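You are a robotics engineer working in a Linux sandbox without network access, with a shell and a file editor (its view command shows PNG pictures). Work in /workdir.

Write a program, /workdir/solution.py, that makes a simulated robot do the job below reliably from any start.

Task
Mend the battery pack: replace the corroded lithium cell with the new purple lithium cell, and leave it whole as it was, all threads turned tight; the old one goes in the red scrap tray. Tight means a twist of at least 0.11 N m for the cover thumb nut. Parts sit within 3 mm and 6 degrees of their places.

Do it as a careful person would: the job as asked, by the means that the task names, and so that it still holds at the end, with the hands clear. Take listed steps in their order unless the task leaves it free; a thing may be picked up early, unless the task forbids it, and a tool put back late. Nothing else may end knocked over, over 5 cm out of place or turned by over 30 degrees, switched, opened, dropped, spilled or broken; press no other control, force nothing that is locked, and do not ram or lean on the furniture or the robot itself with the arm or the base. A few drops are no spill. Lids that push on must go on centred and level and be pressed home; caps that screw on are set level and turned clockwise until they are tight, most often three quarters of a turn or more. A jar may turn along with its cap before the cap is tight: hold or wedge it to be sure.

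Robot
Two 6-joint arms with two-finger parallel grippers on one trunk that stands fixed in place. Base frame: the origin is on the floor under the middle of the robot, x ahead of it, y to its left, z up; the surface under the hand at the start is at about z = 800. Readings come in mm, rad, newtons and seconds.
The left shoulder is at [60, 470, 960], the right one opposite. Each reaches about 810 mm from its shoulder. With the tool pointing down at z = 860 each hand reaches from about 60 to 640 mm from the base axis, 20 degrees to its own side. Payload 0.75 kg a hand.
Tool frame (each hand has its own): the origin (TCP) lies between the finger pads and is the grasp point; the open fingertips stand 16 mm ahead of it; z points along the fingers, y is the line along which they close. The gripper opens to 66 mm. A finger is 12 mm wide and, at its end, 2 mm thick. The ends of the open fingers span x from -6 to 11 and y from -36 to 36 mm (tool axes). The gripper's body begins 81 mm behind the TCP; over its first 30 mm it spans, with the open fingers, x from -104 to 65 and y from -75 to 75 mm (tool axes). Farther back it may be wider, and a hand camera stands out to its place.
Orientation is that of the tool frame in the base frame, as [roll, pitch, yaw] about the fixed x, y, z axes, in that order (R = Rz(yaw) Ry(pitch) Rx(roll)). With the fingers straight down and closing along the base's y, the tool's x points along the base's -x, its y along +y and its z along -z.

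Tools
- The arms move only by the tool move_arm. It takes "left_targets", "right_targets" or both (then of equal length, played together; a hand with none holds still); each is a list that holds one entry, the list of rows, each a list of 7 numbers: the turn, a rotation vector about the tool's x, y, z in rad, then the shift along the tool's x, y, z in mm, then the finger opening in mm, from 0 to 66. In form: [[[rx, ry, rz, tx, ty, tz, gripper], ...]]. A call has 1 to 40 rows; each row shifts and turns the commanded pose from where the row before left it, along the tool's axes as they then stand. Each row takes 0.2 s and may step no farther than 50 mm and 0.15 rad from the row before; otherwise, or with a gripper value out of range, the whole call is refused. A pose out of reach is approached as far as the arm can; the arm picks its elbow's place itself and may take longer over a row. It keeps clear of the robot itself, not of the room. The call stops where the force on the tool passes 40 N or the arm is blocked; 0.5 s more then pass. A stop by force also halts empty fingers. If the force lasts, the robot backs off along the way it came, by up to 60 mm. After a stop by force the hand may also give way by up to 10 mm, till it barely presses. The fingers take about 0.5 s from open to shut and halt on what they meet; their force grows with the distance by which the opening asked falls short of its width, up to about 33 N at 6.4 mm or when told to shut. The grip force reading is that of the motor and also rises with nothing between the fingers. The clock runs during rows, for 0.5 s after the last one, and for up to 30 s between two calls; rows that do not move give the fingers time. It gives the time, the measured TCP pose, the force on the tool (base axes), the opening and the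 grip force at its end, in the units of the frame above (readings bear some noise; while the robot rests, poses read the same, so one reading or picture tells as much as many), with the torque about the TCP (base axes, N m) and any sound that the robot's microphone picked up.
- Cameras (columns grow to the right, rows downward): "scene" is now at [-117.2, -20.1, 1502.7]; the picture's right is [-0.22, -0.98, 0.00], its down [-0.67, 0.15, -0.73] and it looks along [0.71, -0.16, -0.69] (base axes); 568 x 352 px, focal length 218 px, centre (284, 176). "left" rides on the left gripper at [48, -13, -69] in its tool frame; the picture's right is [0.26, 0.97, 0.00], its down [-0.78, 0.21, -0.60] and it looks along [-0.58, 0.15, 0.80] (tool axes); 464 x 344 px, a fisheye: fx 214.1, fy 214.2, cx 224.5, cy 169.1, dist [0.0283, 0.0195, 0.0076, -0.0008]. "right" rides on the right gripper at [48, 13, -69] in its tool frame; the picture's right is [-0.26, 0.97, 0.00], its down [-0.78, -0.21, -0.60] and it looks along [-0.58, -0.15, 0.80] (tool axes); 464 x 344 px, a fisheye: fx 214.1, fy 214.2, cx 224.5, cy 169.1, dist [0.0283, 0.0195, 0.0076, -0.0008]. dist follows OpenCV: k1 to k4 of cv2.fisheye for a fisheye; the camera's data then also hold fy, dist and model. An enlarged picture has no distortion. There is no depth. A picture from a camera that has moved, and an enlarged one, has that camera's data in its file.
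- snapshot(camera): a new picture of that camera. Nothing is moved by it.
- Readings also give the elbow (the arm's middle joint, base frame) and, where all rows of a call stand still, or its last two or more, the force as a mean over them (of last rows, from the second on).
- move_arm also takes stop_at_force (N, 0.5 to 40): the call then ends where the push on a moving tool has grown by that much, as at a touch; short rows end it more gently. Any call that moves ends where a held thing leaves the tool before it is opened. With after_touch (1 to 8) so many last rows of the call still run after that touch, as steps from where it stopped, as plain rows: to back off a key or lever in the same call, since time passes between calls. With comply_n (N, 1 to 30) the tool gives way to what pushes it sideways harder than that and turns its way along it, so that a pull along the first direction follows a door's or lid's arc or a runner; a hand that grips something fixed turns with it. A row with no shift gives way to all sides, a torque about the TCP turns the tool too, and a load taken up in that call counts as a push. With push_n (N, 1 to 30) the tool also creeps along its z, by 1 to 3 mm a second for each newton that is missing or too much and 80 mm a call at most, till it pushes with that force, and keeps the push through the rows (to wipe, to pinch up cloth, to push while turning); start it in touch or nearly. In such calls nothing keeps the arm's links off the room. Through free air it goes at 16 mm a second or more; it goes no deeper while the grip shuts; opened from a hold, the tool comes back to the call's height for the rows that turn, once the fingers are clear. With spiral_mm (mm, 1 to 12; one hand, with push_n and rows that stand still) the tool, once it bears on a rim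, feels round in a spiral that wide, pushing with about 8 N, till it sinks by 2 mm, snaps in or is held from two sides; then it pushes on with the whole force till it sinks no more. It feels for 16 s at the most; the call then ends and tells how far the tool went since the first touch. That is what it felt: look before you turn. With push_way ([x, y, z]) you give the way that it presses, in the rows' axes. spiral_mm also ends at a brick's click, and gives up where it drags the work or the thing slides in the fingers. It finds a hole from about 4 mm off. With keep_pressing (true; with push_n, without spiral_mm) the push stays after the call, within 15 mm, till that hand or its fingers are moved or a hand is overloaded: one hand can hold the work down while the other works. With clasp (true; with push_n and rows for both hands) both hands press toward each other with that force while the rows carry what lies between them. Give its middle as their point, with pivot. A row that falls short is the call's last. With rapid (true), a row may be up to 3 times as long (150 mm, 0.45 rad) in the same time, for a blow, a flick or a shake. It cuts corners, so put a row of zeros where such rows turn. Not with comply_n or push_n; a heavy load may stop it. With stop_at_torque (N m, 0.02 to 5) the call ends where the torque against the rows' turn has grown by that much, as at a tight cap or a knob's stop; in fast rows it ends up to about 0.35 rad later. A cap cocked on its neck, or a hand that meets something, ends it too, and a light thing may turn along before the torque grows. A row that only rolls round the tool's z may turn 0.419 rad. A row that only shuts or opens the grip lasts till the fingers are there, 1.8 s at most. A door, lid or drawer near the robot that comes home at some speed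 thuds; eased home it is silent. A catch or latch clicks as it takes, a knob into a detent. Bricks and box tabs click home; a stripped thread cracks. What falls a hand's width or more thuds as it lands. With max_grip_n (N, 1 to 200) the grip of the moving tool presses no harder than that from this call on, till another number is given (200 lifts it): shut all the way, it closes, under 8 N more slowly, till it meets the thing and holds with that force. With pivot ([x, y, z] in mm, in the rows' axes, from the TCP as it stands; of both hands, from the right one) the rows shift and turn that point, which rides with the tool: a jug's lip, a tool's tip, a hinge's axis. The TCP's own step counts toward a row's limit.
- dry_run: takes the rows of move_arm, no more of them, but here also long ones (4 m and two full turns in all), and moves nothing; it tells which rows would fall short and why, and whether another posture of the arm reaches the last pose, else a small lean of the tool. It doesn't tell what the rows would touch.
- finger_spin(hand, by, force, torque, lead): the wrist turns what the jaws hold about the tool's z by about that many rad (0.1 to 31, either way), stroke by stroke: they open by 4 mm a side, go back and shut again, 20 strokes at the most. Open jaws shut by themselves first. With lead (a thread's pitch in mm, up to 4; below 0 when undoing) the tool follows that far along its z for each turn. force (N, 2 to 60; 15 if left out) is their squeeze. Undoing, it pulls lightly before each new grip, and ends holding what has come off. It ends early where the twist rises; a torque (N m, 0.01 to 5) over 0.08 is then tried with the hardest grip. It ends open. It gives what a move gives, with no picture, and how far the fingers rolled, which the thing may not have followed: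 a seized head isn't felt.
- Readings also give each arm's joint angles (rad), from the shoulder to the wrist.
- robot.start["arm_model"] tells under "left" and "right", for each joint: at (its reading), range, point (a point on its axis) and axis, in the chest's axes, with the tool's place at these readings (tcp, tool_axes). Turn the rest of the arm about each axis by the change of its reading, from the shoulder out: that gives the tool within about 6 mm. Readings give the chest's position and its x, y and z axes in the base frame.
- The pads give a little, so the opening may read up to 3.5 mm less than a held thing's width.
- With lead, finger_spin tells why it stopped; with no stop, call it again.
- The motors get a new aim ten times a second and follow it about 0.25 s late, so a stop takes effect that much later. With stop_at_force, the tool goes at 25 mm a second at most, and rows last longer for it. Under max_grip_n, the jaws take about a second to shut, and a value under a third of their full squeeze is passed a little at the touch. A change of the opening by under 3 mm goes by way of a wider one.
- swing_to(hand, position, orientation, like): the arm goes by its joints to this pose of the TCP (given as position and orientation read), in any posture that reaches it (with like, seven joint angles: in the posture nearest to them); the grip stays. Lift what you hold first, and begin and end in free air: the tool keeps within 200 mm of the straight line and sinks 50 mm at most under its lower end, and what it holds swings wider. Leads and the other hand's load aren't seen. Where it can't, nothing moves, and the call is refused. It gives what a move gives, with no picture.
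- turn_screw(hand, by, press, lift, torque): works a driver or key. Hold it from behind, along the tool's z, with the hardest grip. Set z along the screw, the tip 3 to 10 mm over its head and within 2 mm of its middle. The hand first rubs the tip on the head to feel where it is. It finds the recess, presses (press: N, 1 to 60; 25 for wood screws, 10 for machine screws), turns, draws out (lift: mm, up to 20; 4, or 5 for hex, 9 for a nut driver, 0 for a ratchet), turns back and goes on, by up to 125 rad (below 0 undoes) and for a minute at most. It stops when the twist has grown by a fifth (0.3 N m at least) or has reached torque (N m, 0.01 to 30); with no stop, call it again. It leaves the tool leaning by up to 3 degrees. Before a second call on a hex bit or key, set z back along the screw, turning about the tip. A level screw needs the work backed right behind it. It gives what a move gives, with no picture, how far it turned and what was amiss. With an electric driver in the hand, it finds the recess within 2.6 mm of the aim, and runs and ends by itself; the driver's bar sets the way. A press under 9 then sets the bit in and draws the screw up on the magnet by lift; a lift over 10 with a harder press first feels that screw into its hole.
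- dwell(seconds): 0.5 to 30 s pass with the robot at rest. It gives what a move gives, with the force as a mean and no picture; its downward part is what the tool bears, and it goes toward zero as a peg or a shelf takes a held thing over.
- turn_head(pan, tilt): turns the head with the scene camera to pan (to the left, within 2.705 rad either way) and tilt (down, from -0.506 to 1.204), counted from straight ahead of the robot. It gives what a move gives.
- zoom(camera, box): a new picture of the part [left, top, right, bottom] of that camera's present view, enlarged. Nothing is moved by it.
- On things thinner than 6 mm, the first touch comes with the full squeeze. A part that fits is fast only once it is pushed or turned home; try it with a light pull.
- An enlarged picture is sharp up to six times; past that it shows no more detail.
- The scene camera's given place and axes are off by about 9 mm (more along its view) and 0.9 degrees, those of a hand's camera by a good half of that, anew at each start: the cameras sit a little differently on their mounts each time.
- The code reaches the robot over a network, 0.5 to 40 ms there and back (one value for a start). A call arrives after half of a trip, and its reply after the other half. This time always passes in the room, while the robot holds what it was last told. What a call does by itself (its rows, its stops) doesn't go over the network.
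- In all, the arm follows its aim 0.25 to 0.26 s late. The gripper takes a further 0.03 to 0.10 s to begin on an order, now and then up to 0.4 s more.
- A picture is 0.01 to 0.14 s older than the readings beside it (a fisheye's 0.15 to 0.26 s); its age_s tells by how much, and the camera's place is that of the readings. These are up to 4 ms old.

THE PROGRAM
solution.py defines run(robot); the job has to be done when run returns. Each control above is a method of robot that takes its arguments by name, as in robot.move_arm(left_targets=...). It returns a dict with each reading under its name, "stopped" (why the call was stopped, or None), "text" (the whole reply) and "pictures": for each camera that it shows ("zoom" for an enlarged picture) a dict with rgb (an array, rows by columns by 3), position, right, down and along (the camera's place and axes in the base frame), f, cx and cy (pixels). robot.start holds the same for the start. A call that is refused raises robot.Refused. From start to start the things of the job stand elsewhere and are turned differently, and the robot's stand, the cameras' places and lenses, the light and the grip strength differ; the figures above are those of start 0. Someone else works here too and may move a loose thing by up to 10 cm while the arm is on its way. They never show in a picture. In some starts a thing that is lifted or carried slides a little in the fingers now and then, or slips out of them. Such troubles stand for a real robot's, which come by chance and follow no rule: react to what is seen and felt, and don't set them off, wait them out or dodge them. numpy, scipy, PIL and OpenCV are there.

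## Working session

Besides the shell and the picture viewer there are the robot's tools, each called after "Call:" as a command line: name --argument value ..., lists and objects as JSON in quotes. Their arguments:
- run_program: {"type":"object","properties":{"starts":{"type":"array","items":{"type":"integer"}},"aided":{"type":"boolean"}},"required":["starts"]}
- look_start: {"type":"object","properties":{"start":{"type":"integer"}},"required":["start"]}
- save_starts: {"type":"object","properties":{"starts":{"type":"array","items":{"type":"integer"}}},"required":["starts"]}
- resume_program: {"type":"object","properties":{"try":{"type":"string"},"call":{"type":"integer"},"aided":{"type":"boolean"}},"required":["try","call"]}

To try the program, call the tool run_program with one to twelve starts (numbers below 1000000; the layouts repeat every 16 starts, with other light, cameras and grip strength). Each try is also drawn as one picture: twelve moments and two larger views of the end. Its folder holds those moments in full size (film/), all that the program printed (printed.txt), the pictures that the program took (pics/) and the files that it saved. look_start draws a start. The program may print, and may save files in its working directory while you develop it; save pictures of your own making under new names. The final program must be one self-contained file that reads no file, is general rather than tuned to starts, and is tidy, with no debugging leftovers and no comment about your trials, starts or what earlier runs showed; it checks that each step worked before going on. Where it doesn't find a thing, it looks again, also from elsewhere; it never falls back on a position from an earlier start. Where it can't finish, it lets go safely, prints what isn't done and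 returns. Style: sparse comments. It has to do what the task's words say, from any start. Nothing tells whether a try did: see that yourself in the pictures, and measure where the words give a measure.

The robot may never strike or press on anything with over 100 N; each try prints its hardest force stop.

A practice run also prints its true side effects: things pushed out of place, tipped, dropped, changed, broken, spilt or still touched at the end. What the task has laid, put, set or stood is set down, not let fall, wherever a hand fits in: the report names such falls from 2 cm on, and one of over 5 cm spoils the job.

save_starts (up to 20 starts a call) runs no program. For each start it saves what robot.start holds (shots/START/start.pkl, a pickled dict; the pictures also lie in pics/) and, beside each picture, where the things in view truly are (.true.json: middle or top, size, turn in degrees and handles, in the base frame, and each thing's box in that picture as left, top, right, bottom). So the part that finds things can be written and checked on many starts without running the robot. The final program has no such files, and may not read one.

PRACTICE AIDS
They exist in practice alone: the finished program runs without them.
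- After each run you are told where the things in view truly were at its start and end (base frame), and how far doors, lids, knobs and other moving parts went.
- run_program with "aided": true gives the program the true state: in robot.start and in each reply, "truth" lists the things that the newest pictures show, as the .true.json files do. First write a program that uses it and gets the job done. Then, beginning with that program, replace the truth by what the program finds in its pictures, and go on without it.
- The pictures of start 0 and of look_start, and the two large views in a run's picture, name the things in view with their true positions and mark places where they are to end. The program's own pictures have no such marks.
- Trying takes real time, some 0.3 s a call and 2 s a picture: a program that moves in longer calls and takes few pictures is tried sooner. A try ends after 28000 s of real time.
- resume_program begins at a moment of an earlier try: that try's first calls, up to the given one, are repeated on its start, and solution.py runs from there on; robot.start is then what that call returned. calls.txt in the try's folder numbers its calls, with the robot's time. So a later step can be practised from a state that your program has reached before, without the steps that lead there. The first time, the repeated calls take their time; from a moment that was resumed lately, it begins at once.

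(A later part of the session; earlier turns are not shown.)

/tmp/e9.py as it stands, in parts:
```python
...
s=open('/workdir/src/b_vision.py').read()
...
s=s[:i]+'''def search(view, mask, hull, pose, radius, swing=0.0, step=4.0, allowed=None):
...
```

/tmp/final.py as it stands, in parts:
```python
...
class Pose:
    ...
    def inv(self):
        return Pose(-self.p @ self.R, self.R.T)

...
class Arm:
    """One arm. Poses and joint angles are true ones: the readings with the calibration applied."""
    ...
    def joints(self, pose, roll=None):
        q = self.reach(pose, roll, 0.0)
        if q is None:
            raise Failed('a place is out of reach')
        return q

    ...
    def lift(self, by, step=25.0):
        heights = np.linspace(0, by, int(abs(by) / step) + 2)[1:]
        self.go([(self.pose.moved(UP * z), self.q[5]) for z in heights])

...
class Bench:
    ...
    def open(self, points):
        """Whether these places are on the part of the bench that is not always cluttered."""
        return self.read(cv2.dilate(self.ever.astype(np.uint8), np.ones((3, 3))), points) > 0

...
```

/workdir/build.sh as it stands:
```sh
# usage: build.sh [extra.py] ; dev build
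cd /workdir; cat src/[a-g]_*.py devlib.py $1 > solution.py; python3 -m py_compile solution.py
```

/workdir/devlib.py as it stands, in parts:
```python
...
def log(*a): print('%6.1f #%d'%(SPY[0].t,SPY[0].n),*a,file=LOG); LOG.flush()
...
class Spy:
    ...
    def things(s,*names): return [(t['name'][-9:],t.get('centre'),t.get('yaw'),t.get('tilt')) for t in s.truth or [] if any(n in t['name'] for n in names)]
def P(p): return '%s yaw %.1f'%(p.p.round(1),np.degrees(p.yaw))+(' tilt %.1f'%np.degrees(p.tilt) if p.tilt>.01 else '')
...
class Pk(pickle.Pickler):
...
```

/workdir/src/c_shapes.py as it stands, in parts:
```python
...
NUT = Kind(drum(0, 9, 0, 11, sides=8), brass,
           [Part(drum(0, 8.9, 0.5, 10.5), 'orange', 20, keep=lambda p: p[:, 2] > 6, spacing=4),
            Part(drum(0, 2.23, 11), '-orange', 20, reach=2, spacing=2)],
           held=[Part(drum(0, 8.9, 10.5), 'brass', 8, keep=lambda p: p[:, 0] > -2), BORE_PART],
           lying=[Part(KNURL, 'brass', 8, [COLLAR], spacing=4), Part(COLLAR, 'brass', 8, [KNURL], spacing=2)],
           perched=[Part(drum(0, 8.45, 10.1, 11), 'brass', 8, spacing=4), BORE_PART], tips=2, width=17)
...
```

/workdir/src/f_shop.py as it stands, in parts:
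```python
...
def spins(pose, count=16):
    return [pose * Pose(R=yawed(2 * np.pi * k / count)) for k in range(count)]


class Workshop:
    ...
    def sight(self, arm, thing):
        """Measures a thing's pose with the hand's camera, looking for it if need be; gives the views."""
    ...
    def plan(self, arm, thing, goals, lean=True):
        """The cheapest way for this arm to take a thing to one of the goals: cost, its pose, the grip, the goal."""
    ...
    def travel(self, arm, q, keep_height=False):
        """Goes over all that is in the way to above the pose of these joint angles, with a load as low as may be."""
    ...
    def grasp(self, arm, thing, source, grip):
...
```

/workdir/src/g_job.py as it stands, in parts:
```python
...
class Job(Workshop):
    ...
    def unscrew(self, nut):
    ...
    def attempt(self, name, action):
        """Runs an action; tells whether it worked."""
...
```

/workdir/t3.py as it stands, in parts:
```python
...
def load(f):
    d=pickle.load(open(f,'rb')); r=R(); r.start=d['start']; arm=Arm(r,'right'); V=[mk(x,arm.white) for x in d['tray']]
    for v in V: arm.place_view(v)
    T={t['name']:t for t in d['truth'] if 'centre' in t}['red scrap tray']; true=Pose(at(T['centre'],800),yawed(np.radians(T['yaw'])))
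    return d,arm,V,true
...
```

```bash
cd /workdir && cat > /tmp/x5.py <<'E'
SLIP=[None]
_send=Arm.send
def send(s,rows):
    if SLIP[0] is not None and s.load and s.load.kind is NUT and len(rows)>6:
        k=min(int(len(rows)*SLIP[0]),len(rows)-3); SLIP[0]=None
        rows=[list(r) for r in rows[:k+4]]
        for r in rows[k:k+2]: r[6]=23.
        rows+=[[0,0,0,0,0,0,0]]*2; s.aim=None
        log('DROP row',k,'of',len(rows))
        try: _send(s,rows)
        finally: s.aim=None
        return
    _send(s,rows)
Arm.send=send
def main(job,k):
    rng=np.random.default_rng(int(SPY[0].start['left_position'][0]*10))
    job.attempt('s',job.set_up)
    nut=job.nuts[0]
    SLIP[0]=rng.uniform(.1,.7)
    job.attempt('u',lambda:job.unscrew(nut))
    for cycle in range(4):
        for _ in range(3):
            for a in job.arms: a.last_fit=None
            with open('trouble%d.pkl'%SPY[0].n,'wb') as f: Pk(f,2).dump((job,SPY[0].n))
            ok=job.attempt('r',job.recover)
            log('TRUTH',ok,nut.fitted,nut.pose and P(nut.pose),SPY[0].things('thumb nut'))
            if ok: break
        if not ok or nut.fitted or SPY[0].n>620: break
        def carry():
            job.sight(job.arm,nut)
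            cost,source,grip,goal=job.plan(job.arm,nut,[(p,0.) for p in spins(job.pack.pose*nut.seat)],False)
            job.grasp(job.arm,nut,source,grip); job.arm.lift(12,4)
            SLIP[0]=rng.uniform(.3,1.)
            job.travel(job.arm,job.arm.joints(goal*nut.grip.inv()))
        job.attempt('c',carry)
E
sh build.sh /tmp/x5.py
```

```text
(no output)
```

Call:
run_program --starts '[0,2,9,12]' --aided true

```text
start 0: the program ran to its end; ended at 492 s after 464 calls; force stops 0; side effects: none; picture: runs/053_start0/film.png
truly, at the start (base frame, mm): battery case middle [356.0, 79.0, 849.0], turned -86.0 degrees; purple lithium cell middle [330.0, -83.0, 832.0], turned 130.0 degrees; orange battery cover middle [356.0, 79.0, 865.0], turned -86.0 degrees; cover thumb nut middle [353.0, 125.0, 894.0], turned -86.0 degrees; cover thumb nut middle [360.0, 32.0, 894.0], turned -86.0 degrees; red scrap tray top [421.0, -153.0, 804.0], turned -9.0 degrees; red scrap tray middle [421.0, -153.0, 812.0], turned -9.0 degrees; steel parts dish middle [570.0, -100.0, 821.0], turned -90.0 degrees; parts scale tare button middle [524.0, 75.0, 819.0], slid to -0.0 (shut 0.0, open 2.0); purple spare board middle [495.0, 295.0, 804.0], turned -113.0 degrees; parts scale middle [610.0, 130.0, 809.0], turned -90.0 degrees; pliers middle [581.0, 229.0, 807.0], turned 2.0 degrees; silver rechargeable cell middle [540.0, 330.0, 807.0], turned 169.0 degrees; blue rechargeable cell middle [570.0, 330.0, 807.0], turned 174.0 degrees
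truly, at the end (base frame, mm): battery case middle [353.0, 80.0, 849.0], turned -89.0 degrees; purple lithium cell middle [330.0, -83.0, 832.0], turned 130.0 degrees; orange battery cover middle [353.0, 80.0, 865.0], turned -89.0 degrees; cover thumb nut middle [353.0, 127.0, 894.0], turned -89.0 degrees; cover thumb nut middle [305.0, 167.0, 805.0], turned 141.0 degrees; red scrap tray top [421.0, -153.0, 804.0], turned -9.0 degrees; parts scale tare button middle [524.0, 75.0, 819.0], slid to -0.0 (shut 0.0, open 2.0); purple spare board middle [495.0, 295.0, 804.0], turned -113.0 degrees; parts scale middle [610.0, 130.0, 809.0], turned -90.0 degrees; red scrap tray middle [421.0, -153.0, 812.0], turned -9.0 degrees; silver rechargeable cell middle [540.0, 330.0, 807.0], turned 169.0 degrees; steel parts dish middle [570.0, -100.0, 821.0], turned -90.0 degrees; blue rechargeable cell middle [570.0, 330.0, 807.0], turned 174.0 degrees; flux pen middle [604.0, 387.0, 807.0], turned -97.0 degrees; circuit board with a cold joint middle [550.0, 470.0, 806.0], turned -84.0 degrees
truly, parts that move: parts scale tare button slides from 0 (shut) to 2 (open) mm: -0 at the start, -0 to -0 on the way, -0 at the end; top drawer unit drawer slides from 0 (shut) to 455 (open) mm: 0 at the start, 0 to 0 on the way, 0 at the end
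u: thumb nut 1 left the fingers
c: thumb nut 1 left the fingers
c: thumb nut 1 left the fingers
c: thumb nut 1 left the fingers
c: thumb nut 1 left the fingers

start 2: the program ran to its end; ended at 618 s after 538 calls; force stops 0; side effects: none; picture: runs/053_start2/film.png
truly, at the start (base frame, mm): battery case middle [417.0, 147.0, 849.0], turned -126.0 degrees; purple lithium cell middle [450.0, 44.0, 832.0], turned -66.0 degrees; orange battery cover middle [417.0, 147.0, 865.0], turned -126.0 degrees; cover thumb nut middle [445.0, 185.0, 894.0], turned -126.0 degrees; cover thumb nut middle [390.0, 109.0, 894.0], turned -126.0 degrees; red scrap tray top [410.0, -65.0, 804.0], turned -90.0 degrees; red scrap tray middle [410.0, -65.0, 812.0], turned -90.0 degrees; steel parts dish middle [670.0, 0.0, 821.0], turned -90.0 degrees
truly, at the end (base frame, mm): battery case middle [417.0, 147.0, 849.0], turned -125.0 degrees; purple lithium cell middle [450.0, 44.0, 832.0], turned -66.0 degrees; orange battery cover middle [417.0, 147.0, 865.0], turned -125.0 degrees; cover thumb nut middle [448.0, 216.0, 805.0], turned 79.0 degrees; cover thumb nut middle [390.0, 109.0, 894.0], turned -125.0 degrees; red scrap tray top [410.0, -65.0, 804.0], turned -90.0 degrees; parts scale tare button middle [624.0, 175.0, 819.0], slid to -0.0 (shut 0.0, open 2.0); purple spare board middle [595.0, 395.0, 804.0], turned -113.0 degrees; pliers middle [681.0, 328.0, 807.0], turned 2.0 degrees; parts scale middle [710.0, 230.0, 809.0], turned -90.0 degrees; red scrap tray middle [410.0, -65.0, 812.0], turned -90.0 degrees; steel parts dish middle [670.0, 0.0, 821.0], turned -90.0 degrees; silver rechargeable cell middle [640.0, 430.0, 807.0],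 turned 169.0 degrees; blue rechargeable cell middle [670.0, 430.0, 807.0], turned 174.0 degrees; green rechargeable cell middle [700.0, 430.0, 807.0], turned 180.0 degrees; flux pen middle [705.0, 487.0, 807.0], turned -97.0 degrees
truly, parts that move: parts scale tare button slides from 0 (shut) to 2 (open) mm: -0 at the start, -0 to -0 on the way, -0 at the end
u: thumb nut 1 left the fingers
r: neither hand can move thumb nut 1
c: thumb nut 1 left the fingers
c: thumb nut 1 left the fingers
r: neither hand can move thumb nut 1
c: thumb nut 1 left the fingers
c: thumb nut 1 left the fingers

start 9: the program ran to its end; ended at 615 s after 544 calls; force stops 0; side effects: none; picture: runs/053_start9/film.png
truly, at the start (base frame, mm): battery case middle [318.0, 51.0, 849.0], turned -57.0 degrees; purple lithium cell middle [383.0, -41.0, 832.0], turned 142.0 degrees; orange battery cover middle [318.0, 51.0, 865.0], turned -57.0 degrees; cover thumb nut middle [292.0, 91.0, 894.0], turned -57.0 degrees; cover thumb nut middle [343.0, 12.0, 894.0], turned -57.0 degrees; red scrap tray top [362.0, -148.0, 804.0], turned 91.0 degrees; red scrap tray middle [362.0, -148.0, 812.0], turned 91.0 degrees; steel parts dish middle [570.0, -100.0, 821.0], turned -90.0 degrees; purple spare board middle [495.0, 295.0, 804.0], turned -113.0 degrees; pliers middle [581.0, 229.0, 807.0], turned 2.0 degrees; silver rechargeable cell middle [540.0, 330.0, 807.0], turned 169.0 degrees; parts scale middle [610.0, 130.0, 809.0], turned -90.0 degrees; blue rechargeable cell middle [570.0, 330.0, 807.0], turned 174.0 degrees; green rechargeable cell middle [600.0, 330.0, 807.0], turned 180.0 degrees; flux pen middle [604.0, 387.0, 807.0], turned -97.0 degrees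; circuit board with a cold joint middle [550.0, 470.0, 806.0], turned -84.0 degrees
truly, at the end (base frame, mm): battery case middle [317.0, 51.0, 849.0], turned -57.0 degrees; purple lithium cell middle [383.0, -41.0, 832.0], turned 142.0 degrees; orange battery cover middle [317.0, 51.0, 865.0], turned -57.0 degrees; cover thumb nut middle [291.0, 91.0, 894.0], turned -57.0 degrees; cover thumb nut middle [321.0, 109.0, 808.0], turned 118.0 degrees; red scrap tray top [362.0, -148.0, 804.0], turned 91.0 degrees; red scrap tray middle [362.0, -148.0, 812.0], turned 91.0 degrees; steel parts dish middle [570.0, -100.0, 821.0], turned -90.0 degrees; parts scale tare button middle [524.0, 75.0, 819.0], slid to -0.0 (shut 0.0, open 2.0); purple spare board middle [495.0, 295.0, 804.0], turned -113.0 degrees; sponge middle [740.0, -140.0, 816.0]; silver rechargeable cell middle [540.0, 330.0, 807.0], turned 169.0 degrees; parts scale middle [610.0, 130.0, 809.0], turned -90.0 degrees; circuit board with a cold joint middle [550.0, 470.0, 806.0], turned -84.0 degrees; blue rechargeable cell middle [570.0, 330.0, 807.0], turned 174.0 degrees; brass wool tip cleaner middle [560.0, 585.0, 814.0], turned -90.0 degrees
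truly, parts that move: parts scale tare button slides from 0 (shut) to 2 (open) mm: -0 at the start, -0 to -0 on the way, -0 at the end; charger spring contact slides from 0 (shut) to 4 (open) mm: -0 at the start, -0 to -0 on the way, -0 at the end; top drawer unit drawer slides from 0 (shut) to 455 (open) mm: 0 at the start, 0 to 0 on the way, 0 at the end
u: thumb nut 1 left the fingers
c: thumb nut 1 left the fingers
c: thumb nut 1 left the fingers
c: thumb nut 1 left the fingers
r: thumb nut 1 was not found
r: thumb nut 1 was not found
r: thumb nut 1 was not found

start 12: the program ran to its end; ended at 286 s after 251 calls; force stops 2, the hardest at 51 N; side effects: none; picture: runs/053_start12/film.png
truly, at the start (base frame, mm): battery case middle [322.0, 161.0, 849.0], turned -95.0 degrees; purple lithium cell middle [413.0, 71.0, 832.0], turned 27.0 degrees; orange battery cover middle [322.0, 161.0, 865.0], turned -95.0 degrees; cover thumb nut middle [326.0, 208.0, 894.0], turned -95.0 degrees; cover thumb nut middle [318.0, 114.0, 894.0], turned -95.0 degrees; red scrap tray top [319.0, -94.0, 804.0], turned 25.0 degrees; red scrap tray middle [319.0, -94.0, 812.0], turned 25.0 degrees; purple spare board middle [495.0, 295.0, 804.0], turned -113.0 degrees; silver rechargeable cell middle [540.0, 330.0, 807.0], turned 169.0 degrees; blue rechargeable cell middle [570.0, 330.0, 807.0], turned 174.0 degrees; parts scale tare button middle [524.0, 75.0, 819.0], slid to -0.0 (shut 0.0, open 2.0); pliers middle [581.0, 229.0, 807.0], turned 2.0 degrees; green rechargeable cell middle [600.0, 330.0, 807.0], turned 180.0 degrees; circuit board with a cold joint middle [550.0, 470.0, 806.0], turned -84.0 degrees; flux pen middle [604.0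, 387.0, 807.0], turned -97.0 degrees; steel parts dish middle [570.0, -100.0, 821.0], turned -90.0 degrees
truly, at the end (base frame, mm): battery case middle [335.0, 147.0, 849.0], turned -101.0 degrees; purple lithium cell middle [413.0, 71.0, 832.0], turned 27.0 degrees; orange battery cover middle [335.0, 147.0, 865.0], turned -101.0 degrees; cover thumb nut middle [322.0, 251.0, 805.0], turned -77.0 degrees; cover thumb nut middle [326.0, 101.0, 894.0], turned -101.0 degrees; red scrap tray top [319.0, -94.0, 804.0], turned 25.0 degrees; purple spare board middle [495.0, 295.0, 804.0], turned -113.0 degrees; silver rechargeable cell middle [540.0, 330.0, 807.0], turned 169.0 degrees; pliers middle [581.0, 229.0, 807.0], turned 2.0 degrees; blue rechargeable cell middle [570.0, 330.0, 807.0], turned 174.0 degrees; green rechargeable cell middle [600.0, 330.0, 807.0], turned 180.0 degrees; parts scale middle [610.0, 130.0, 809.0], turned -90.0 degrees; circuit board with a cold joint middle [550.0, 470.0, 806.0], turned -84.0 degrees; flux pen middle [604.0, 387.0, 807.0], turned -97.0 degrees; red scrap tray middle [319.0, -94.0, 812.0], turned 25.0 degrees; cell charger middle [705.0, 330.0, 814.0], turned -90.0 degrees
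truly, parts that move: parts scale tare button slides from 0 (shut) to 2 (open) mm: -0 at the start, -0 to -0 on the way, -0 at the end
u: thumb nut 1 left the fingers
c: the fingers did not get round thumb nut 1
c: thumb nut 1 left the fingers
c: thumb nut 1 left the fingers
c: thumb nut 1 left the fingers
```

```bash
cd /workdir; for d in runs/053*; do echo $d; grep -E "DROP|TRUTH|TROUBLE|recover|(sight|put|regard|seek|move).* thumb|NOT CL" $d/log.txt | cut -c1-230; done
```

```text
runs/053_start0
 175.8 #155 DROP row 8 of 14
 179.2 #156 TROUBLE u thumb nut 1 left the fingers 
 192.5 #167 sight left thumb nut 1 [355.   98.2 800.8] yaw 34.0 share [0.01 0.25 0.1 ] moved [ 21.09 -27.79   0.79]
 199.7 #175    seek thumb nut 1 0.87 0.94 [336.3  91.7 891.2] yaw 33.5
 199.7 #175    seek thumb nut 1 0.92 0.75 [337.8  83.5 892.1] yaw 117.5 tilt 90.0
 199.7 #175    seek thumb nut 1 0.95 0.82 [335.   89.8 892.5] yaw 33.3
 199.7 #175    seek thumb nut 1 0.89 0.63 [328.2  89.7 901.7] yaw -178.3 tilt 90.0
 205.8 #182 sight left thumb nut 1 [336.2  90.3 889.1] yaw 33.9 share [0.89 0.91 0.89] moved [ 1.2   0.42 -3.38]
 205.8 #182 recover thumb nut 1 in pack [-12.8 -10.6  88.8] yaw 122.5
 205.8 #182 move thumb nut 1 [16.14   inf]
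 212.2 #189 sight left thumb nut 1 [336.   90.  889.1] yaw 32.6 share [0.83 0.83 0.83] moved [-0.22 -0.28 -0.01]
 229.9 #204 regard thumb nut 1 share 0.75 [ 0.49  0.41 -1.39] [-0.23 -0.99  0.15] grip [-1.06  0.41 18.31]
 234.3 #209 put thumb nut 1 [300. 228. 800.] yaw -45.0 z -6 F 2 21 height -1.9
 246.0 #220 sight left thumb nut 1 [299.  228.2 799. ] yaw -42.8 share [1. 1. 1.] moved [-1.9   0.06 -0.98]
 246.0 #220 TRUTH True False [299.  228.2 799. ] yaw -42.8 [('thumb nut', [353.0, 127.0, 894.0], -89.0, 0), ('thumb nut', [305.0, 231.0, 805.0], -34.0, 0)]
 251.8 #227 sight left thumb nut 1 [299.1 228.2 798. ] yaw -42.8 share [1. 1. 1.] moved [ 0.09 -0.02 -1.  ]
 267.0 #240 DROP row 7 of 13
 270.2 #241 TROUBLE c thumb nut 1 left the fingers 
 283.5 #252 sight left thumb nut 1 [335.9  74.8 800. ] yaw -52.4 share [0.] moved [0. 0. 0.]
 290.5 #260    seek thumb nut 1 0.74 0.67 [220.1 203.8 799.5] yaw -52.8
 290.5 #260    seek thumb nut 1 0.74 0.67 [214.6 205.6 808.9] yaw -22.6 tilt 90.0
 290.5 #260    seek thumb nut 1 0.70 0.58 [219.1 201.9 799.4] yaw -52.4
 290.5 #260    seek thumb nut 1 0.79 0.67 [215.4 199.9 808.9] yaw 7.5 tilt 90.0
 297.5 #267 sight left thumb nut 1 [222.9 209.9 805.1] yaw -149.6 tilt 90.0 share [0.44 0.59 0.59 0.59 0.6  0.58 0.48 0.36 0.49 0.58 0.61 0.57 0.45 0.4  0.52] moved [ 7.51 10.01 -3.78]
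 304.4 #274 sight left thumb nut 1 [218.5 203.6 795.9] yaw -57.1 share [0.92 0.92 0.92] moved [-1.61 -0.27 -3.56]
 304.4 #274 recover thumb nut 1 in pack [-129.1 -125.3   -4.5] yaw 31.4
 304.4 #274 TRUTH True False [218.5 203.6 795.9] yaw -57.1 [('thumb nut', [353.0, 127.0, 894.0], -89.0, 0), ('thumb nut', [225.0, 205.0, 805.0], 167.0, 180)]
 310.4 #281 sight left thumb nut 1 [218.7 203.6 796.7] yaw -62.3 share [0.92 0.92 0.92] moved [0.13 0.07 0.79]
 326.4 #298 DROP row 6 of 12
 329.3 #299 TROUBLE c thumb nut 1 left the fingers 
 345.4 #313 sight left thumb nut 1 [304.6  91.6 800. ] yaw -79.0 share [0.] moved [0. 0. 0.]
 352.5 #321    seek thumb nut 1 0.28 0.69 [336.6 123.7 897.8] yaw 26.9 tilt 90.0
 352.5 #321    seek thumb nut 1 0.84 1.00 [268.8 137.1 799.3] yaw -79.1
 352.5 #321    seek thumb nut 1 0.89 0.58 [270.1 140.9 808.8] yaw -113.0 tilt 90.0
 358.7 #328 sight left thumb nut 1 [268.9 138.2 797.5] yaw -89.7 share [0.92 0.92 0.92] moved [ 0.02  1.09 -1.78]
 358.7 #328 recover thumb nut 1 in pack [-62.5 -76.6  -2.9] yaw -1.2
 358.7 #328 TRUTH True False [268.9 138.2 797.5] yaw -89.7 [('thumb nut', [353.0, 127.0, 894.0], -89.0, 0), ('thumb nut', [276.0, 141.0, 805.0], -175.0, 180)]
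 364.7 #335 sight left thumb nut 1 [268.9 138.4 796. ] yaw -105.2 share [0.89 0.89 0.89] moved [ 0.07  0.24 -1.43]
 380.7 #352 DROP row 8 of 13
 383.8 #353 TROUBLE c thumb nut 1 left the fingers 
 400.2 #367 sight left thumb nut 1 [350.6  27.2 889.8] yaw -90.1 share [0.05] moved [ 2.26 -3.49  0.44]
 406.2 #374 sight left thumb nut 1 [354.7  38.4 800.8] yaw -64.2 share [0.05] moved [5.01 5.06 0.83]
 413.1 #382    seek thumb nut 1 0.64 0.67 [319.3 109.6 800. ] yaw -65.7
 413.1 #382    seek thumb nut 1 0.78 0.62 [323.1  67.  887.8] yaw -67.5
 413.1 #382    seek thumb nut 1 0.77 0.42 [318.8 109.  808.9] yaw -123.0 tilt 90.0
 413.1 #382    seek thumb nut 1 0.87 0.83 [320.4  73.3 894.7] yaw -67.2 tilt 90.0
 413.1 #382    seek thumb nut 1 0.49 0.28 [289.   68.7 800.3] yaw -65.9
 413.1 #382    seek thumb nut 1 0.79 0.73 [323.3  68.8 885.3] yaw -66.0
 413.1 #382    seek thumb nut 1 0.61 0.42 [292.5  68.8 808.9] yaw 80.3 tilt 90.0
 413.1 #382    seek thumb nut 1 0.69 0.75 [316.5  66.8 888.6] yaw -40.3 tilt 90.0
 419.9 #390 sight left thumb nut 1 [317.3  63.8 896.3] yaw -135.1 tilt 90.0 share [0.48 0.52 0.52 0.55 0.45 0.38 0.54 0.61 0.6  0.55 0.48 0.36 0.53 0.58 0.61] moved [-3.06 -9.46  1.58]
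 427.9 #398 sight left thumb nut 1 [323.3  67.9 886.9] yaw -63.8 share [0.95 0.95 0.94] moved [-0.01 -0.93  1.6 ]
 427.9 #398 recover thumb nut 1 in pack [  9.2 -24.1  86.6] yaw 24.8
 427.9 #398 move thumb nut 1 [16.33   inf]
 434.8 #406 sight left thumb nut 1 [323.3  67.8 887.7] yaw -64.1 share [0.92 0.92 0.92] moved [ 0.08 -0.12  0.79]
 454.8 #426 regard thumb nut 1 share 0.69 [ 1.81  0.51 -1.41] [-0.34  3.13 -0.22] grip [-2.14  0.51 19.12]
 456.7 #428 put thumb nut 1 [280. 224. 800.] yaw -45.0 z 2 F -3 14 height -2.5
 468.2 #439 sight left thumb nut 1 [276.  227.  797.3] yaw -37.6 share [0.87 0.91 0.91] moved [-2.82  0.22 -2.73]
 468.2 #439 TRUTH True False [276.  227.  797.3] yaw -37.6 [('thumb nut', [353.0, 127.0, 894.0], -89.0, 0), ('thumb nut', [282.0, 229.0, 807.0], 157.0, 174)]
 475.7 #448 sight left thumb nut 1 [275.9 226.8 797.8] yaw -33.4 share [0.91 0.91 0.91] moved [-0.13 -0.16  0.53]
 489.2 #463 DROP row 5 of 11
 491.9 #464 TROUBLE c thumb nut 1 left the fingers 
runs/053_start12
 157.2 #134 DROP row 8 of 14
 160.6 #135 TROUBLE u thumb nut 1 left the fingers 
 175.5 #149 sight left thumb nut 1 [333.7 238.4 799.8] yaw 45.0 share [0.05 1.   1.  ] moved [ -1.13 -19.78  -0.18]
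 175.5 #149 recover thumb nut 1 in pack [84.4  2.6 -0.4] yaw -39.1
 175.5 #149 TRUTH True False [333.7 238.4 799.8] yaw 45.0 [('thumb nut', [326.0, 246.0, 805.0], -78.0, 0), ('thumb nut', [318.0, 115.0, 894.0], -95.0, 0)]
 181.4 #156 sight left thumb nut 1 [333.8 238.4 799.9] yaw 46.7 share [1. 1. 1.] moved [0.08 0.02 0.03]
 192.8 #165 TROUBLE c the fingers did not get round thumb nut 1 
 196.2 #168 TRUTH True False [333.8 238.4 799.9] yaw 46.7 [('thumb nut', [326.0, 246.0, 805.0], -78.0, 0), ('thumb nut', [318.0, 115.0, 894.0], -95.0, 0)]
 203.6 #176 sight left thumb nut 1 [333.6 238.3 800.7] yaw 46.5 share [1. 1. 1.] moved [-0.2  -0.13  0.86]
 217.4 #188 DROP row 4 of 9
 219.7 #189 TROUBLE c thumb nut 1 left the fingers 
 231.7 #200 sight left thumb nut 1 [330.5 239.6 800.4] yaw -68.0 share [1. 1. 1.] moved [-0.57  0.49  0.4 ]
 231.7 #200 recover thumb nut 1 in pack [85.3  5.9  0.2] yaw -152.1
 231.7 #200 TRUTH True False [330.5 239.6 800.4] yaw -68.0 [('thumb nut', [323.0, 248.0, 805.0], -79.0, 0), ('thumb nut', [325.0, 100.0, 894.0], -96.0, 0)]
 237.5 #207 sight left thumb nut 1 [330.4 239.8 800.4] yaw -70.0 share [1. 1. 1.] moved [-0.13  0.15  0.02]
 251.9 #221 DROP row 4 of 9
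 254.2 #222 TROUBLE c thumb nut 1 left the fingers 
 265.7 #233 sight left thumb nut 1 [329.8 241.3 800.1] yaw -40.1 share [1. 1. 1.] moved [ 1.13 -0.25  0.1 ]
 265.7 #233 recover thumb nut 1 in pack [86.9  6.8 -0.1] yaw -124.2
 265.7 #233 TRUTH True False [329.8 241.3 800.1] yaw -40.1 [('thumb nut', [322.0, 249.0, 805.0], -77.0, 0), ('thumb nut', [326.0, 101.0, 894.0], -101.0, 0)]
 271.6 #240 sight left thumb nut 1 [330.  241.2 800.7] yaw -33.0 share [1. 1. 1.] moved [ 0.15 -0.02  0.56]
 283.4 #250 DROP row 4 of 9
 285.7 #251 TROUBLE c thumb nut 1 left the fingers 
runs/053_start2
 168.0 #147 DROP row 5 of 11
 170.7 #148 TROUBLE u thumb nut 1 left the fingers 
 183.6 #159 sight left thumb nut 1 [422.6 223.2 800. ] yaw 69.0 share [0.] moved [0. 0. 0.]
 190.6 #167    seek thumb nut 1 0.71 0.32 [461.2 264.5 800. ] yaw 69.3
 190.6 #167    seek thumb nut 1 0.50 0.06 [411.5 163.7 887. ] yaw 69.0
 190.6 #167    seek thumb nut 1 0.82 0.50 [469.9 259.8 808.9] yaw 157.4 tilt 90.0
 190.6 #167    seek thumb nut 1 0.55 0.00 [407.8 164.1 898.1] yaw 9.0 tilt 90.0
 190.6 #167    seek thumb nut 1 0.65 0.17 [467.9 260.3 799.9] yaw 69.3
 190.6 #167    seek thumb nut 1 0.73 0.75 [470.9 260.5 808.8] yaw 152.2 tilt 90.0
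 197.0 #174 sight left thumb nut 1 [458.5 266.5 809.8] yaw 147.1 tilt 90.2 share [0.41 0.36 0.42 0.45 0.32 0.15 0.3  0.29 0.35 0.67 0.61 0.22 0.31 0.2  0.33] moved [-12.32   6.03   1.02]
 197.0 #174 recover thumb nut 1 in pack [120.9  39.5   9.8] yaw 87.4 tilt 90.3
 197.0 #174 move thumb nut 1 [688.29    inf]
 197.0 #174 TROUBLE r neither hand can move thumb nut 1 
 197.0 #174 TRUTH False False [458.5 266.5 809.8] yaw 147.1 tilt 90.2 [('thumb nut', [459.0, 266.0, 808.0], -119.0, 90), ('thumb nut', [390.0, 109.0, 894.0], -125.0, 0)]
 213.7 #184 sight left thumb nut 1 [458.5 266.3 809.3] yaw 148.1 tilt 90.4 share [0.76 0.76 0.76 0.76 0.53 0.23 0.12 0.21 0.37 0.44 0.4  0.18 0.29 0.31 0.68] moved [-0.03 -0.21 -0.52]
 213.7 #184 recover thumb nut 1 in pack [120.7  39.4   9.3] yaw 90.3 tilt 90.5
 213.7 #184 move thumb nut 1 [269.63    inf]
 221.8 #191 sight left thumb nut 1 [458.3 266.4 808.8] yaw 137.2 tilt 90.5 share [0.71 0.71 0.71 0.71 0.67 0.24 0.18 0.22 0.36 0.43 0.36 0.2  0.3  0.31 0.4 ] moved [-0.18  0.12 -0.53]
 245.0 #209 regard thumb nut 1 share 0.25 [ 4.87 -1.41 -1.67] [  0.27 -10.34   0.03] grip [ 8.64 -1.41 14.41]
 249.8 #214 put thumb nut 1 [515.9 296.1 809. ] yaw 135.0 tilt 90.0 z -6 F 2 14 height -0.1
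 261.4 #225 sight left thumb nut 1 [517.3 294.6 809.3] yaw -58.4 tilt 90.0 share [0.63 0.63 0.63 0.63 0.3  0.26 0.36 0.21 0.36 0.45 0.34 0.19 0.31 0.33 0.38] moved [ 0.62 -1.56  0.33]
 261.4 #225 move thumb nut 1 [34.54   inf]
 272.9 #233 sight left thumb nut 1 [517.3 294.6 809.5] yaw 140.9 tilt 90.0 share [0.65 0.66 0.66 0.65 0.31 0.27 0.35 0.21 0.38 0.44 0.35 0.14 0.29 0.33 0.4 ] moved [-0.02  0.    0.16]
 297.1 #248 regard thumb nut 1 share 0.54 [ 1.12 -0.17  2.26] [ 0.65 -5.69  0.02] grip [ 4.13 -0.17 13.43]
 302.1 #253 put thumb nut 1 [524. 316. 805.] yaw -22.5 tilt 34.4 z -6 F 1 12 height 0.7
 313.4 #264 sight left thumb nut 1 [523.9 314.2 801.3] yaw -22.9 share [1. 1. 1.] moved [-2.6  -0.4  -3.75]
 313.4 #264 TRUTH True False [523.9 314.2 801.3] yaw -22.9 [('thumb nut', [519.0, 317.0, 805.0], -179.0, 0), ('thumb nut', [390.0, 109.0, 894.0], -125.0, 0)]
 319.9 #272 sight left thumb nut 1 [523.8 314.2 800.5] yaw -22.5 share [1. 1. 1.] moved [-0.16 -0.07 -0.74]
 333.3 #285 DROP row 3 of 9
 335.6 #286 TROUBLE c thumb nut 1 left the fingers 
 351.1 #300 sight left thumb nut 1 [471.8 229.2 800. ] yaw -30.6 share [0.] moved [0. 0. 0.]
 357.9 #308    seek thumb nut 1 0.94 1.00 [503.1 281.4 799.4] yaw -30.9
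 357.9 #308    seek thumb nut 1 0.28 0.00 [413.2 116.9 889.1] yaw -30.6
 357.9 #308    seek thumb nut 1 0.80 0.58 [499.5 278.9 808.8] yaw -161.6 tilt 90.0
 357.9 #308    seek thumb nut 1 0.36 0.17 [412.7 122.  895.2] yaw -30.4 tilt 90.0
 357.9 #308    seek thumb nut 1 0.82 0.83 [503.7 280.6 799.6] yaw -30.8
 357.9 #308    seek thumb nut 1 0.75 0.83 [500.5 285.3 808.7] yaw -54.0 tilt 90.0
 364.2 #315 sight left thumb nut 1 [503.2 281.5 801.2] yaw -24.8 share [1. 1. 1.] moved [0.13 0.1  1.84]
 364.2 #315 recover thumb nut 1 in pack [158.9  11.7   1.2] yaw -79.7
 364.2 #315 TRUTH True False [503.2 281.5 801.2] yaw -24.8 [('thumb nut', [498.0, 285.0, 805.0], 177.0, 0), ('thumb nut', [390.0, 109.0, 894.0], -125.0, 0)]
 369.9 #322 sight left thumb nut 1 [503.4 281.4 800.2] yaw -24.7 share [1. 1. 1.] moved [ 0.17 -0.11 -1.02]
 390.4 #339 DROP row 15 of 20
 394.9 #340 TROUBLE c thumb nut 1 left the fingers 
 407.7 #351 sight left thumb nut 1 [442.3 184.4 891.4] yaw 54.1 share [0.04] moved [-5.98  1.01  2.26]
 413.6 #358 sight left thumb nut 1 [445.3 183.6 800. ] yaw -35.5 share [0.] moved [0. 0. 0.]
 420.3 #366    seek thumb nut 1 0.48 0.00 [563.3 286.1 800.1] yaw -35.5
 420.3 #366    seek thumb nut 1 0.62 0.50 [554.5 285.  809.3] yaw 142.2 tilt 90.0
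 427.0 #373 sight left thumb nut 1 [556.4 288.2 809.3] yaw -39.7 tilt 90.0 share [0.64 0.63 0.63 0.63 0.33 0.26 0.37 0.18 0.37 0.47 0.35 0.17 0.34 0.31 0.41] moved [1.93 3.2  0.02]
 427.0 #373 recover thumb nut 1 in pack [195.  -28.    9.2] yaw 73.2 tilt 90.1
 427.0 #373 move thumb nut 1 [630.01    inf]
 427.0 #373 TROUBLE r neither hand can move thumb nut 1 
 427.0 #373 TRUTH False False [556.4 288.2 809.3] yaw -39.7 tilt 90.0 [('thumb nut', [555.0, 287.0, 808.0], 40.0, 90), ('thumb nut', [390.0, 109.0, 894.0], -125.0, 0)]
 442.9 #383 sight left thumb nut 1 [556.5 288.3 809.4] yaw -42.9 tilt 89.9 share [0.63 0.63 0.64 0.65 0.32 0.22 0.36 0.2  0.38 0.46 0.33 0.18 0.37 0.31 0.38] moved [0.07 0.11 0.05]
 442.9 #383 recover thumb nut 1 in pack [195.1 -28.    9.3] yaw -20.7 tilt 90.0
 442.9 #383 move thumb nut 1 [163.55    inf]
 452.6 #390 sight left thumb nut 1 [556.2 288.2 809.5] yaw -45.3 tilt 89.9 share [0.63 0.63 0.63 0.64 0.33 0.26 0.36 0.19 0.38 0.47 0.33 0.17 0.34 0.31 0.38] moved [-0.24 -0.07  0.11]
 476.3 #407 regard thumb nut 1 share 0.35 [ 4.32  0.77 -1.83] [-0.12 -5.11  0.01] grip [ 8.53  0.77 14.03]
 480.9 #412 put thumb nut 1 [531.9 296.1 809. ] yaw 135.0 tilt 90.0 z -6 F 2 16 height 0.3
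 492.1 #423 sight left thumb nut 1 [534.5 294.  809.3] yaw -47.9 tilt 90.0 share [0.64 0.64 0.64 0.64 0.34 0.25 0.37 0.21 0.38 0.43 0.35 0.16 0.31 0.31 0.39] moved [ 1.34 -2.07  0.29]
 492.1 #423 move thumb nut 1 [40.36   inf]
 502.2 #431 sight left thumb nut 1 [534.4 293.7 809.8] yaw -46.1 tilt 90.2 share [0.63 0.63 0.62 0.63 0.32 0.24 0.35 0.19 0.34 0.47 0.28 0.16 0.32 0.29 0.35] moved [-0.06 -0.31  0.55]
 526.2 #448 regard thumb nut 1 share 0.68 [-0.2   0.21 -7.11] [-0.14  0.   -0.  ] grip [14.82  0.21 16.46]
 530.7 #453 put thumb nut 1 [500. 316. 805.] yaw 0.0 tilt 34.4 z -6 F 0 1 height -4.2
 541.9 #464 sight left thumb nut 1 [506.5 314.9 800.9] yaw 3.7 share [1. 1. 1.] moved [ 5.23 -1.24 -4.11]
 541.9 #464 TRUTH True False [506.5 314.9 800.9] yaw 3.7 [('thumb nut', [502.0, 318.0, 805.0], 24.0, 0), ('thumb nut', [390.0, 109.0, 894.0], -125.0, 0)]
 548.5 #472 sight left thumb nut 1 [506.7 314.8 800.3] yaw 1.9 share [1. 1. 1.] moved [ 0.21 -0.07 -0.63]
 562.4 #485 DROP row 6 of 12
 565.4 #486 TROUBLE c thumb nut 1 left the fingers 
 578.0 #497 sight left thumb nut 1 [459.8 207.3 888.1] yaw 54.8 share [0.03 0.1 ] moved [11.5  23.97 -1.01]
 584.0 #504 sight left thumb nut 1 [449.4 192.4 796.1] yaw -31.6 share [0.09] moved [-0.4  -3.09 -3.95]
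 590.8 #512    seek thumb nut 1 0.76 0.96 [471.6 245.  799.7] yaw -33.8
 590.8 #512    seek thumb nut 1 0.86 0.67 [469.5 249.2 808.8] yaw -50.1 tilt 90.0
 590.8 #512    seek thumb nut 1 0.83 1.00 [470.8 246.  799.2] yaw -31.5
 590.8 #512    seek thumb nut 1 0.67 0.64 [470.8 252.9 809.1] yaw 89.1 tilt 90.0
 597.2 #519 sight left thumb nut 1 [470.9 245.9 800.1] yaw -28.3 share [1. 1. 1.] moved [ 0.05 -0.06  0.94]
 597.2 #519 recover thumb nut 1 in pack [111.2  17.6   0.1] yaw -83.2
 597.2 #519 TRUTH True False [470.9 245.9 800.1] yaw -28.3 [('thumb nut', [466.0, 249.0, 805.0], 16.0, 0), ('thumb nut', [390.0, 109.0, 894.0], -125.0, 0)]
 603.1 #526 sight left thumb nut 1 [471.  245.6 800.3] yaw -29.1 share [1. 1. 1.] moved [ 0.14 -0.28  0.21]
 614.4 #537 DROP row 10 of 16
 618.1 #538 TROUBLE c thumb nut 1 left the fingers 
runs/053_start9
 176.7 #155 DROP row 15 of 21
 181.4 #156 TROUBLE u thumb nut 1 left the fingers 
 197.8 #170 sight left thumb nut 1 [356.5 116.1 801.1] yaw -5.8 share [0.   0.99 0.99] moved [  0.57 -28.71   1.06]
 197.8 #170 recover thumb nut 1 in pack [-43.3  66.4   0.4] yaw 50.5
 197.8 #170 TRUTH True False [356.5 116.1 801.1] yaw -5.8 [('thumb nut', [292.0, 91.0, 894.0], -57.0, 0), ('thumb nut', [350.0, 124.0, 805.0], -145.0, 0)]
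 203.9 #177 sight left thumb nut 1 [356.6 116.1 800. ] yaw -6.2 share [1. 1. 1.] moved [ 0.04 -0.01 -1.06]
 219.4 #190 DROP row 6 of 11
 222.2 #191 TROUBLE c thumb nut 1 left the fingers 
 236.4 #202 sight left thumb nut 1 [345.4  30.4 888.8] yaw -57.5 share [0.06 0.98 0.98] moved [-5.55 26.35 -0.74]
 236.4 #202 recover thumb nut 1 in pack [22.  10.  88.2] yaw -1.3
 236.4 #202 move thumb nut 1 [15.81 53.5 ]
 242.7 #209 sight left thumb nut 1 [345.5  30.3 889.9] yaw -57.5 share [0.03 0.99 0.99] moved [-5.49 26.27  0.38]
 260.5 #225 regard thumb nut 1 share 0.72 [-0.06  0.47 -1.76] [-0.55  0.27 -0.03] grip [-1.21  0.47 19.76]
 265.5 #230 put thumb nut 1 [432. 148. 800.] yaw -45.0 z -6 F 3 13 height -0.6
 277.0 #241 sight left thumb nut 1 [430.7 146.8 800.5] yaw -50.6 share [1. 1. 1.] moved [-0.66 -0.39  0.51]
 277.0 #241 TRUTH True False [430.7 146.8 800.5] yaw -50.6 [('thumb nut', [292.0, 91.0, 894.0], -57.0, 0), ('thumb nut', [425.0, 154.0, 805.0], -111.0, 0)]
 283.6 #249 sight left thumb nut 1 [430.9 147.  800.6] yaw -47.0 share [1. 1. 1.] moved [0.15 0.19 0.09]
 295.4 #260 DROP row 7 of 13
 298.5 #261 TROUBLE c thumb nut 1 left the fingers 
 312.8 #272 sight left thumb nut 1 [351.1   2.5 906.1] yaw -56.5 share [0.05] moved [ 0.11 -1.53 16.61]
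 318.8 #279 sight left thumb nut 1 [353.2  16.1 799.9] yaw -55.5 share [0.03] moved [-1.85 -0.8  -0.05]
 325.4 #287    seek thumb nut 1 0.80 0.54 [381.8  64.1 799.9] yaw -56.0
 325.4 #287    seek thumb nut 1 0.36 0.16 [364.3  30.9 891.5] yaw -56.1
 325.4 #287    seek thumb nut 1 0.82 0.08 [387.5  68.  809. ] yaw -100.5 tilt 90.0
 325.4 #287    seek thumb nut 1 0.55 0.38 [355.8  40.  898.3] yaw -25.5 tilt 90.0
 325.4 #287    seek thumb nut 1 0.85 0.75 [382.1  65.2 798.8] yaw -53.1
 325.4 #287    seek thumb nut 1 0.79 0.50 [378.   64.3 808.8] yaw -167.7 tilt 90.0
 331.7 #294 sight left thumb nut 1 [382.   64.9 800.7] yaw -47.8 share [1. 1. 1.] moved [-0.07 -0.31  1.93]
 331.7 #294 recover thumb nut 1 in pack [13.5 59.2 -0. ] yaw 8.5
 331.7 #294 TRUTH True False [382.   64.9 800.7] yaw -47.8 [('thumb nut', [292.0, 91.0, 894.0], -57.0, 0), ('thumb nut', [375.0, 73.0, 805.0], -119.0, 0)]
 337.6 #301 sight left thumb nut 1 [382.2  65.1 800.7] yaw -54.2 share [1. 1. 1.] moved [ 0.18  0.26 -0.04]
 353.9 #318 DROP row 5 of 11
 356.7 #319 TROUBLE c thumb nut 1 left the fingers 
 370.9 #330 sight left thumb nut 1 [353.4   6.  888.6] yaw -56.8 share [0.09] moved [ 2.46  1.95 -0.88]
 376.8 #337 sight left thumb nut 1 [349.5  14.7 800. ] yaw -68.6 share [0.] moved [0. 0. 0.]
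 383.4 #345    seek thumb nut 1 0.71 0.40 [320.9  98.1 800.2] yaw -68.4
 383.4 #345    seek thumb nut 1 0.73 0.33 [321.2 104.6 809.2] yaw -41.6 tilt 90.0
 389.6 #352 sight left thumb nut 1 [328.4 101.2 799.5] yaw -65.3 share [0.11 0.18 0.07] moved [ 7.43  3.11 -0.64]
 395.5 #359 sight left thumb nut 1 [320.5 107.4 812.3] yaw 114.6 tilt 90.0 share [0.23 0.18 0.23 0.23 0.12 0.15 0.08 0.14 0.16 0.23 0.16 0.19 0.23 0.15 0.12] moved [-0.63  2.79  3.15]
 411.1 #369    seek thumb nut 1 0.91 0.75 [323.   98.9 800.1] yaw -68.7
 411.1 #369    seek thumb nut 1 0.88 0.17 [328.9 103.  809. ] yaw 52.1 tilt 90.0
 411.1 #369    seek thumb nut 1 0.80 0.44 [320.1  95.9 800.1] yaw -68.3
 411.1 #369    seek thumb nut 1 0.84 0.42 [319.8 102.1 809.1] yaw -36.4 tilt 90.0
 417.5 #376 sight left thumb nut 1 [327.8 104.3 798.8] yaw -69.9 share [0.16 0.19 0.05] moved [ 4.83  5.46 -1.39]
 423.4 #383 sight left thumb nut 1 [312.6  91.4 808.4] yaw 125.7 tilt 90.0 share [0.15 0.19 0.16 0.22 0.17 0.16 0.17 0.21 0.25 0.27 0.25 0.18 0.16 0.11 0.19] moved [ -7.2  -10.72  -0.69]
 431.1 #390 sight left thumb nut 1 [331.9 103.4 806.5] yaw -145.8 tilt 89.9 share [0.19 0.33 0.17 0.31 0.17 0.14 0.23 0.17 0.2  0.27 0.2  0.16 0.16 0.16 0.21] moved [ 2.99  0.38 -2.51]
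 444.9 #399 TROUBLE r thumb nut 1 was not found 
 444.9 #399 TRUTH False False [349.5  14.7 800. ] yaw -68.6 [('thumb nut', [291.0, 91.0, 894.0], -57.0, 0), ('thumb nut', [321.0, 109.0, 808.0], 118.0, 90)]
 459.7 #409 sight left thumb nut 1 [347.9   6.  896.2] yaw -58.2 share [0.05] moved [-3.07  1.95  6.66]
 465.7 #416 sight left thumb nut 1 [349.5  14.7 800. ] yaw -68.6 share [0.] moved [0. 0. 0.]
 473.0 #425    seek thumb nut 1 0.54 0.42 [320.7  98.  800.2] yaw -68.4
 473.0 #425    seek thumb nut 1 0.65 0.33 [319.2 102.2 809.2] yaw -30.6 tilt 90.0
 479.4 #432 sight left thumb nut 1 [312.9  90.8 808. ] yaw 114.4 tilt 90.0 share [0.15 0.17 0.2  0.19 0.17 0.17 0.15 0.2  0.28 0.25 0.19 0.24 0.15 0.13 0.23] moved [ -6.31 -11.49  -1.16]
 487.2 #439 sight left thumb nut 1 [328.2 101.2 799.4] yaw -67.9 share [0.11 0.07 0.18] moved [ 7.48  3.23 -0.77]
 502.5 #449    seek thumb nut 1 0.82 0.33 [324.4  98.3 800. ] yaw -68.5
 502.5 #449    seek thumb nut 1 0.84 0.58 [321.6  95.5 808.8] yaw -158.2 tilt 90.0
 502.5 #449    seek thumb nut 1 0.71 0.17 [324.   97.3 799.8] yaw -68.4
 502.5 #449    seek thumb nut 1 0.79 0.42 [318.7 102.9 809.1] yaw -7.9 tilt 90.0
 509.0 #456 sight left thumb nut 1 [321.2  97.6 806.7] yaw -154.8 tilt 90.2 share [0.22 0.17 0.16 0.24 0.18 0.11 0.15 0.15 0.12 0.24 0.16 0.11 0.22 0.15 0.15] moved [-0.32  2.04 -2.09]
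 516.1 #463 sight left thumb nut 1 [328.1 101.  801. ] yaw -69.6 share [0.23 0.1  0.22] moved [3.65 2.66 0.97]
 530.6 #472 TROUBLE r thumb nut 1 was not found 
 530.6 #472 TRUTH False False [349.5  14.7 800. ] yaw -68.6 [('thumb nut', [291.0, 91.0, 894.0], -57.0, 0), ('thumb nut', [321.0, 109.0, 808.0], 118.0, 90)]
 545.2 #482 sight left thumb nut 1 [352.1   1.8 900. ] yaw -56.3 share [0.05] moved [ 1.1  -2.18 10.45]
 551.2 #489 sight left thumb nut 1 [349.5  14.7 800. ] yaw -68.6 share [0.] moved [0. 0. 0.]
 557.8 #497    seek thumb nut 1 0.66 0.40 [320.8  98.3 800.2] yaw -68.4
 557.8 #497    seek thumb nut 1 0.74 0.58 [320.  101.3 809. ] yaw -36.2 tilt 90.0
 564.2 #504 sight left thumb nut 1 [309.5 103.7 805.2] yaw -81.4 tilt 90.0 share [0.08 0.13 0.19 0.21 0.17 0.12 0.14 0.17 0.24 0.25 0.17 0.24 0.15 0.08 0.26] moved [-10.46   2.39  -3.79]
 571.5 #511 sight left thumb nut 1 [327.3 102.1 797.4] yaw -70.9 share [0.1  0.12 0.14] moved [ 6.51  3.84 -2.77]
 586.8 #521    seek thumb nut 1 0.87 0.42 [324.5  98.5 800. ] yaw -68.6
 586.8 #521    seek thumb nut 1 0.83 0.33 [322.4 102.3 808.9] yaw -84.9 tilt 90.0
 586.8 #521    seek thumb nut 1 0.75 0.50 [319.2  97.3 800.1] yaw -68.4
 586.8 #521    seek thumb nut 1 0.84 0.42 [318.3 101.3 809.2] yaw -39.9 tilt 90.0
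 593.2 #528 sight left thumb nut 1 [327.8 104.  799.4] yaw -70.9 share [0.2  0.21 0.11] moved [ 3.36  5.48 -0.63]
 599.1 #535 sight left thumb nut 1 [316.5  95.  809. ] yaw 141.4 tilt 90.0 share [0.11 0.21 0.15 0.21 0.2  0.15 0.14 0.16 0.25 0.27 0.2  0.22 0.12 0.11 0.26] moved [-1.86 -6.26 -0.15]
 615.0 #544 TROUBLE r thumb nut 1 was not found 
 615.0 #544 TRUTH False False [349.5  14.7 800. ] yaw -68.6 [('thumb nut', [291.0, 91.0, 894.0], -57.0, 0), ('thumb nut', [321.0, 109.0, 808.0], 118.0, 90)]
```

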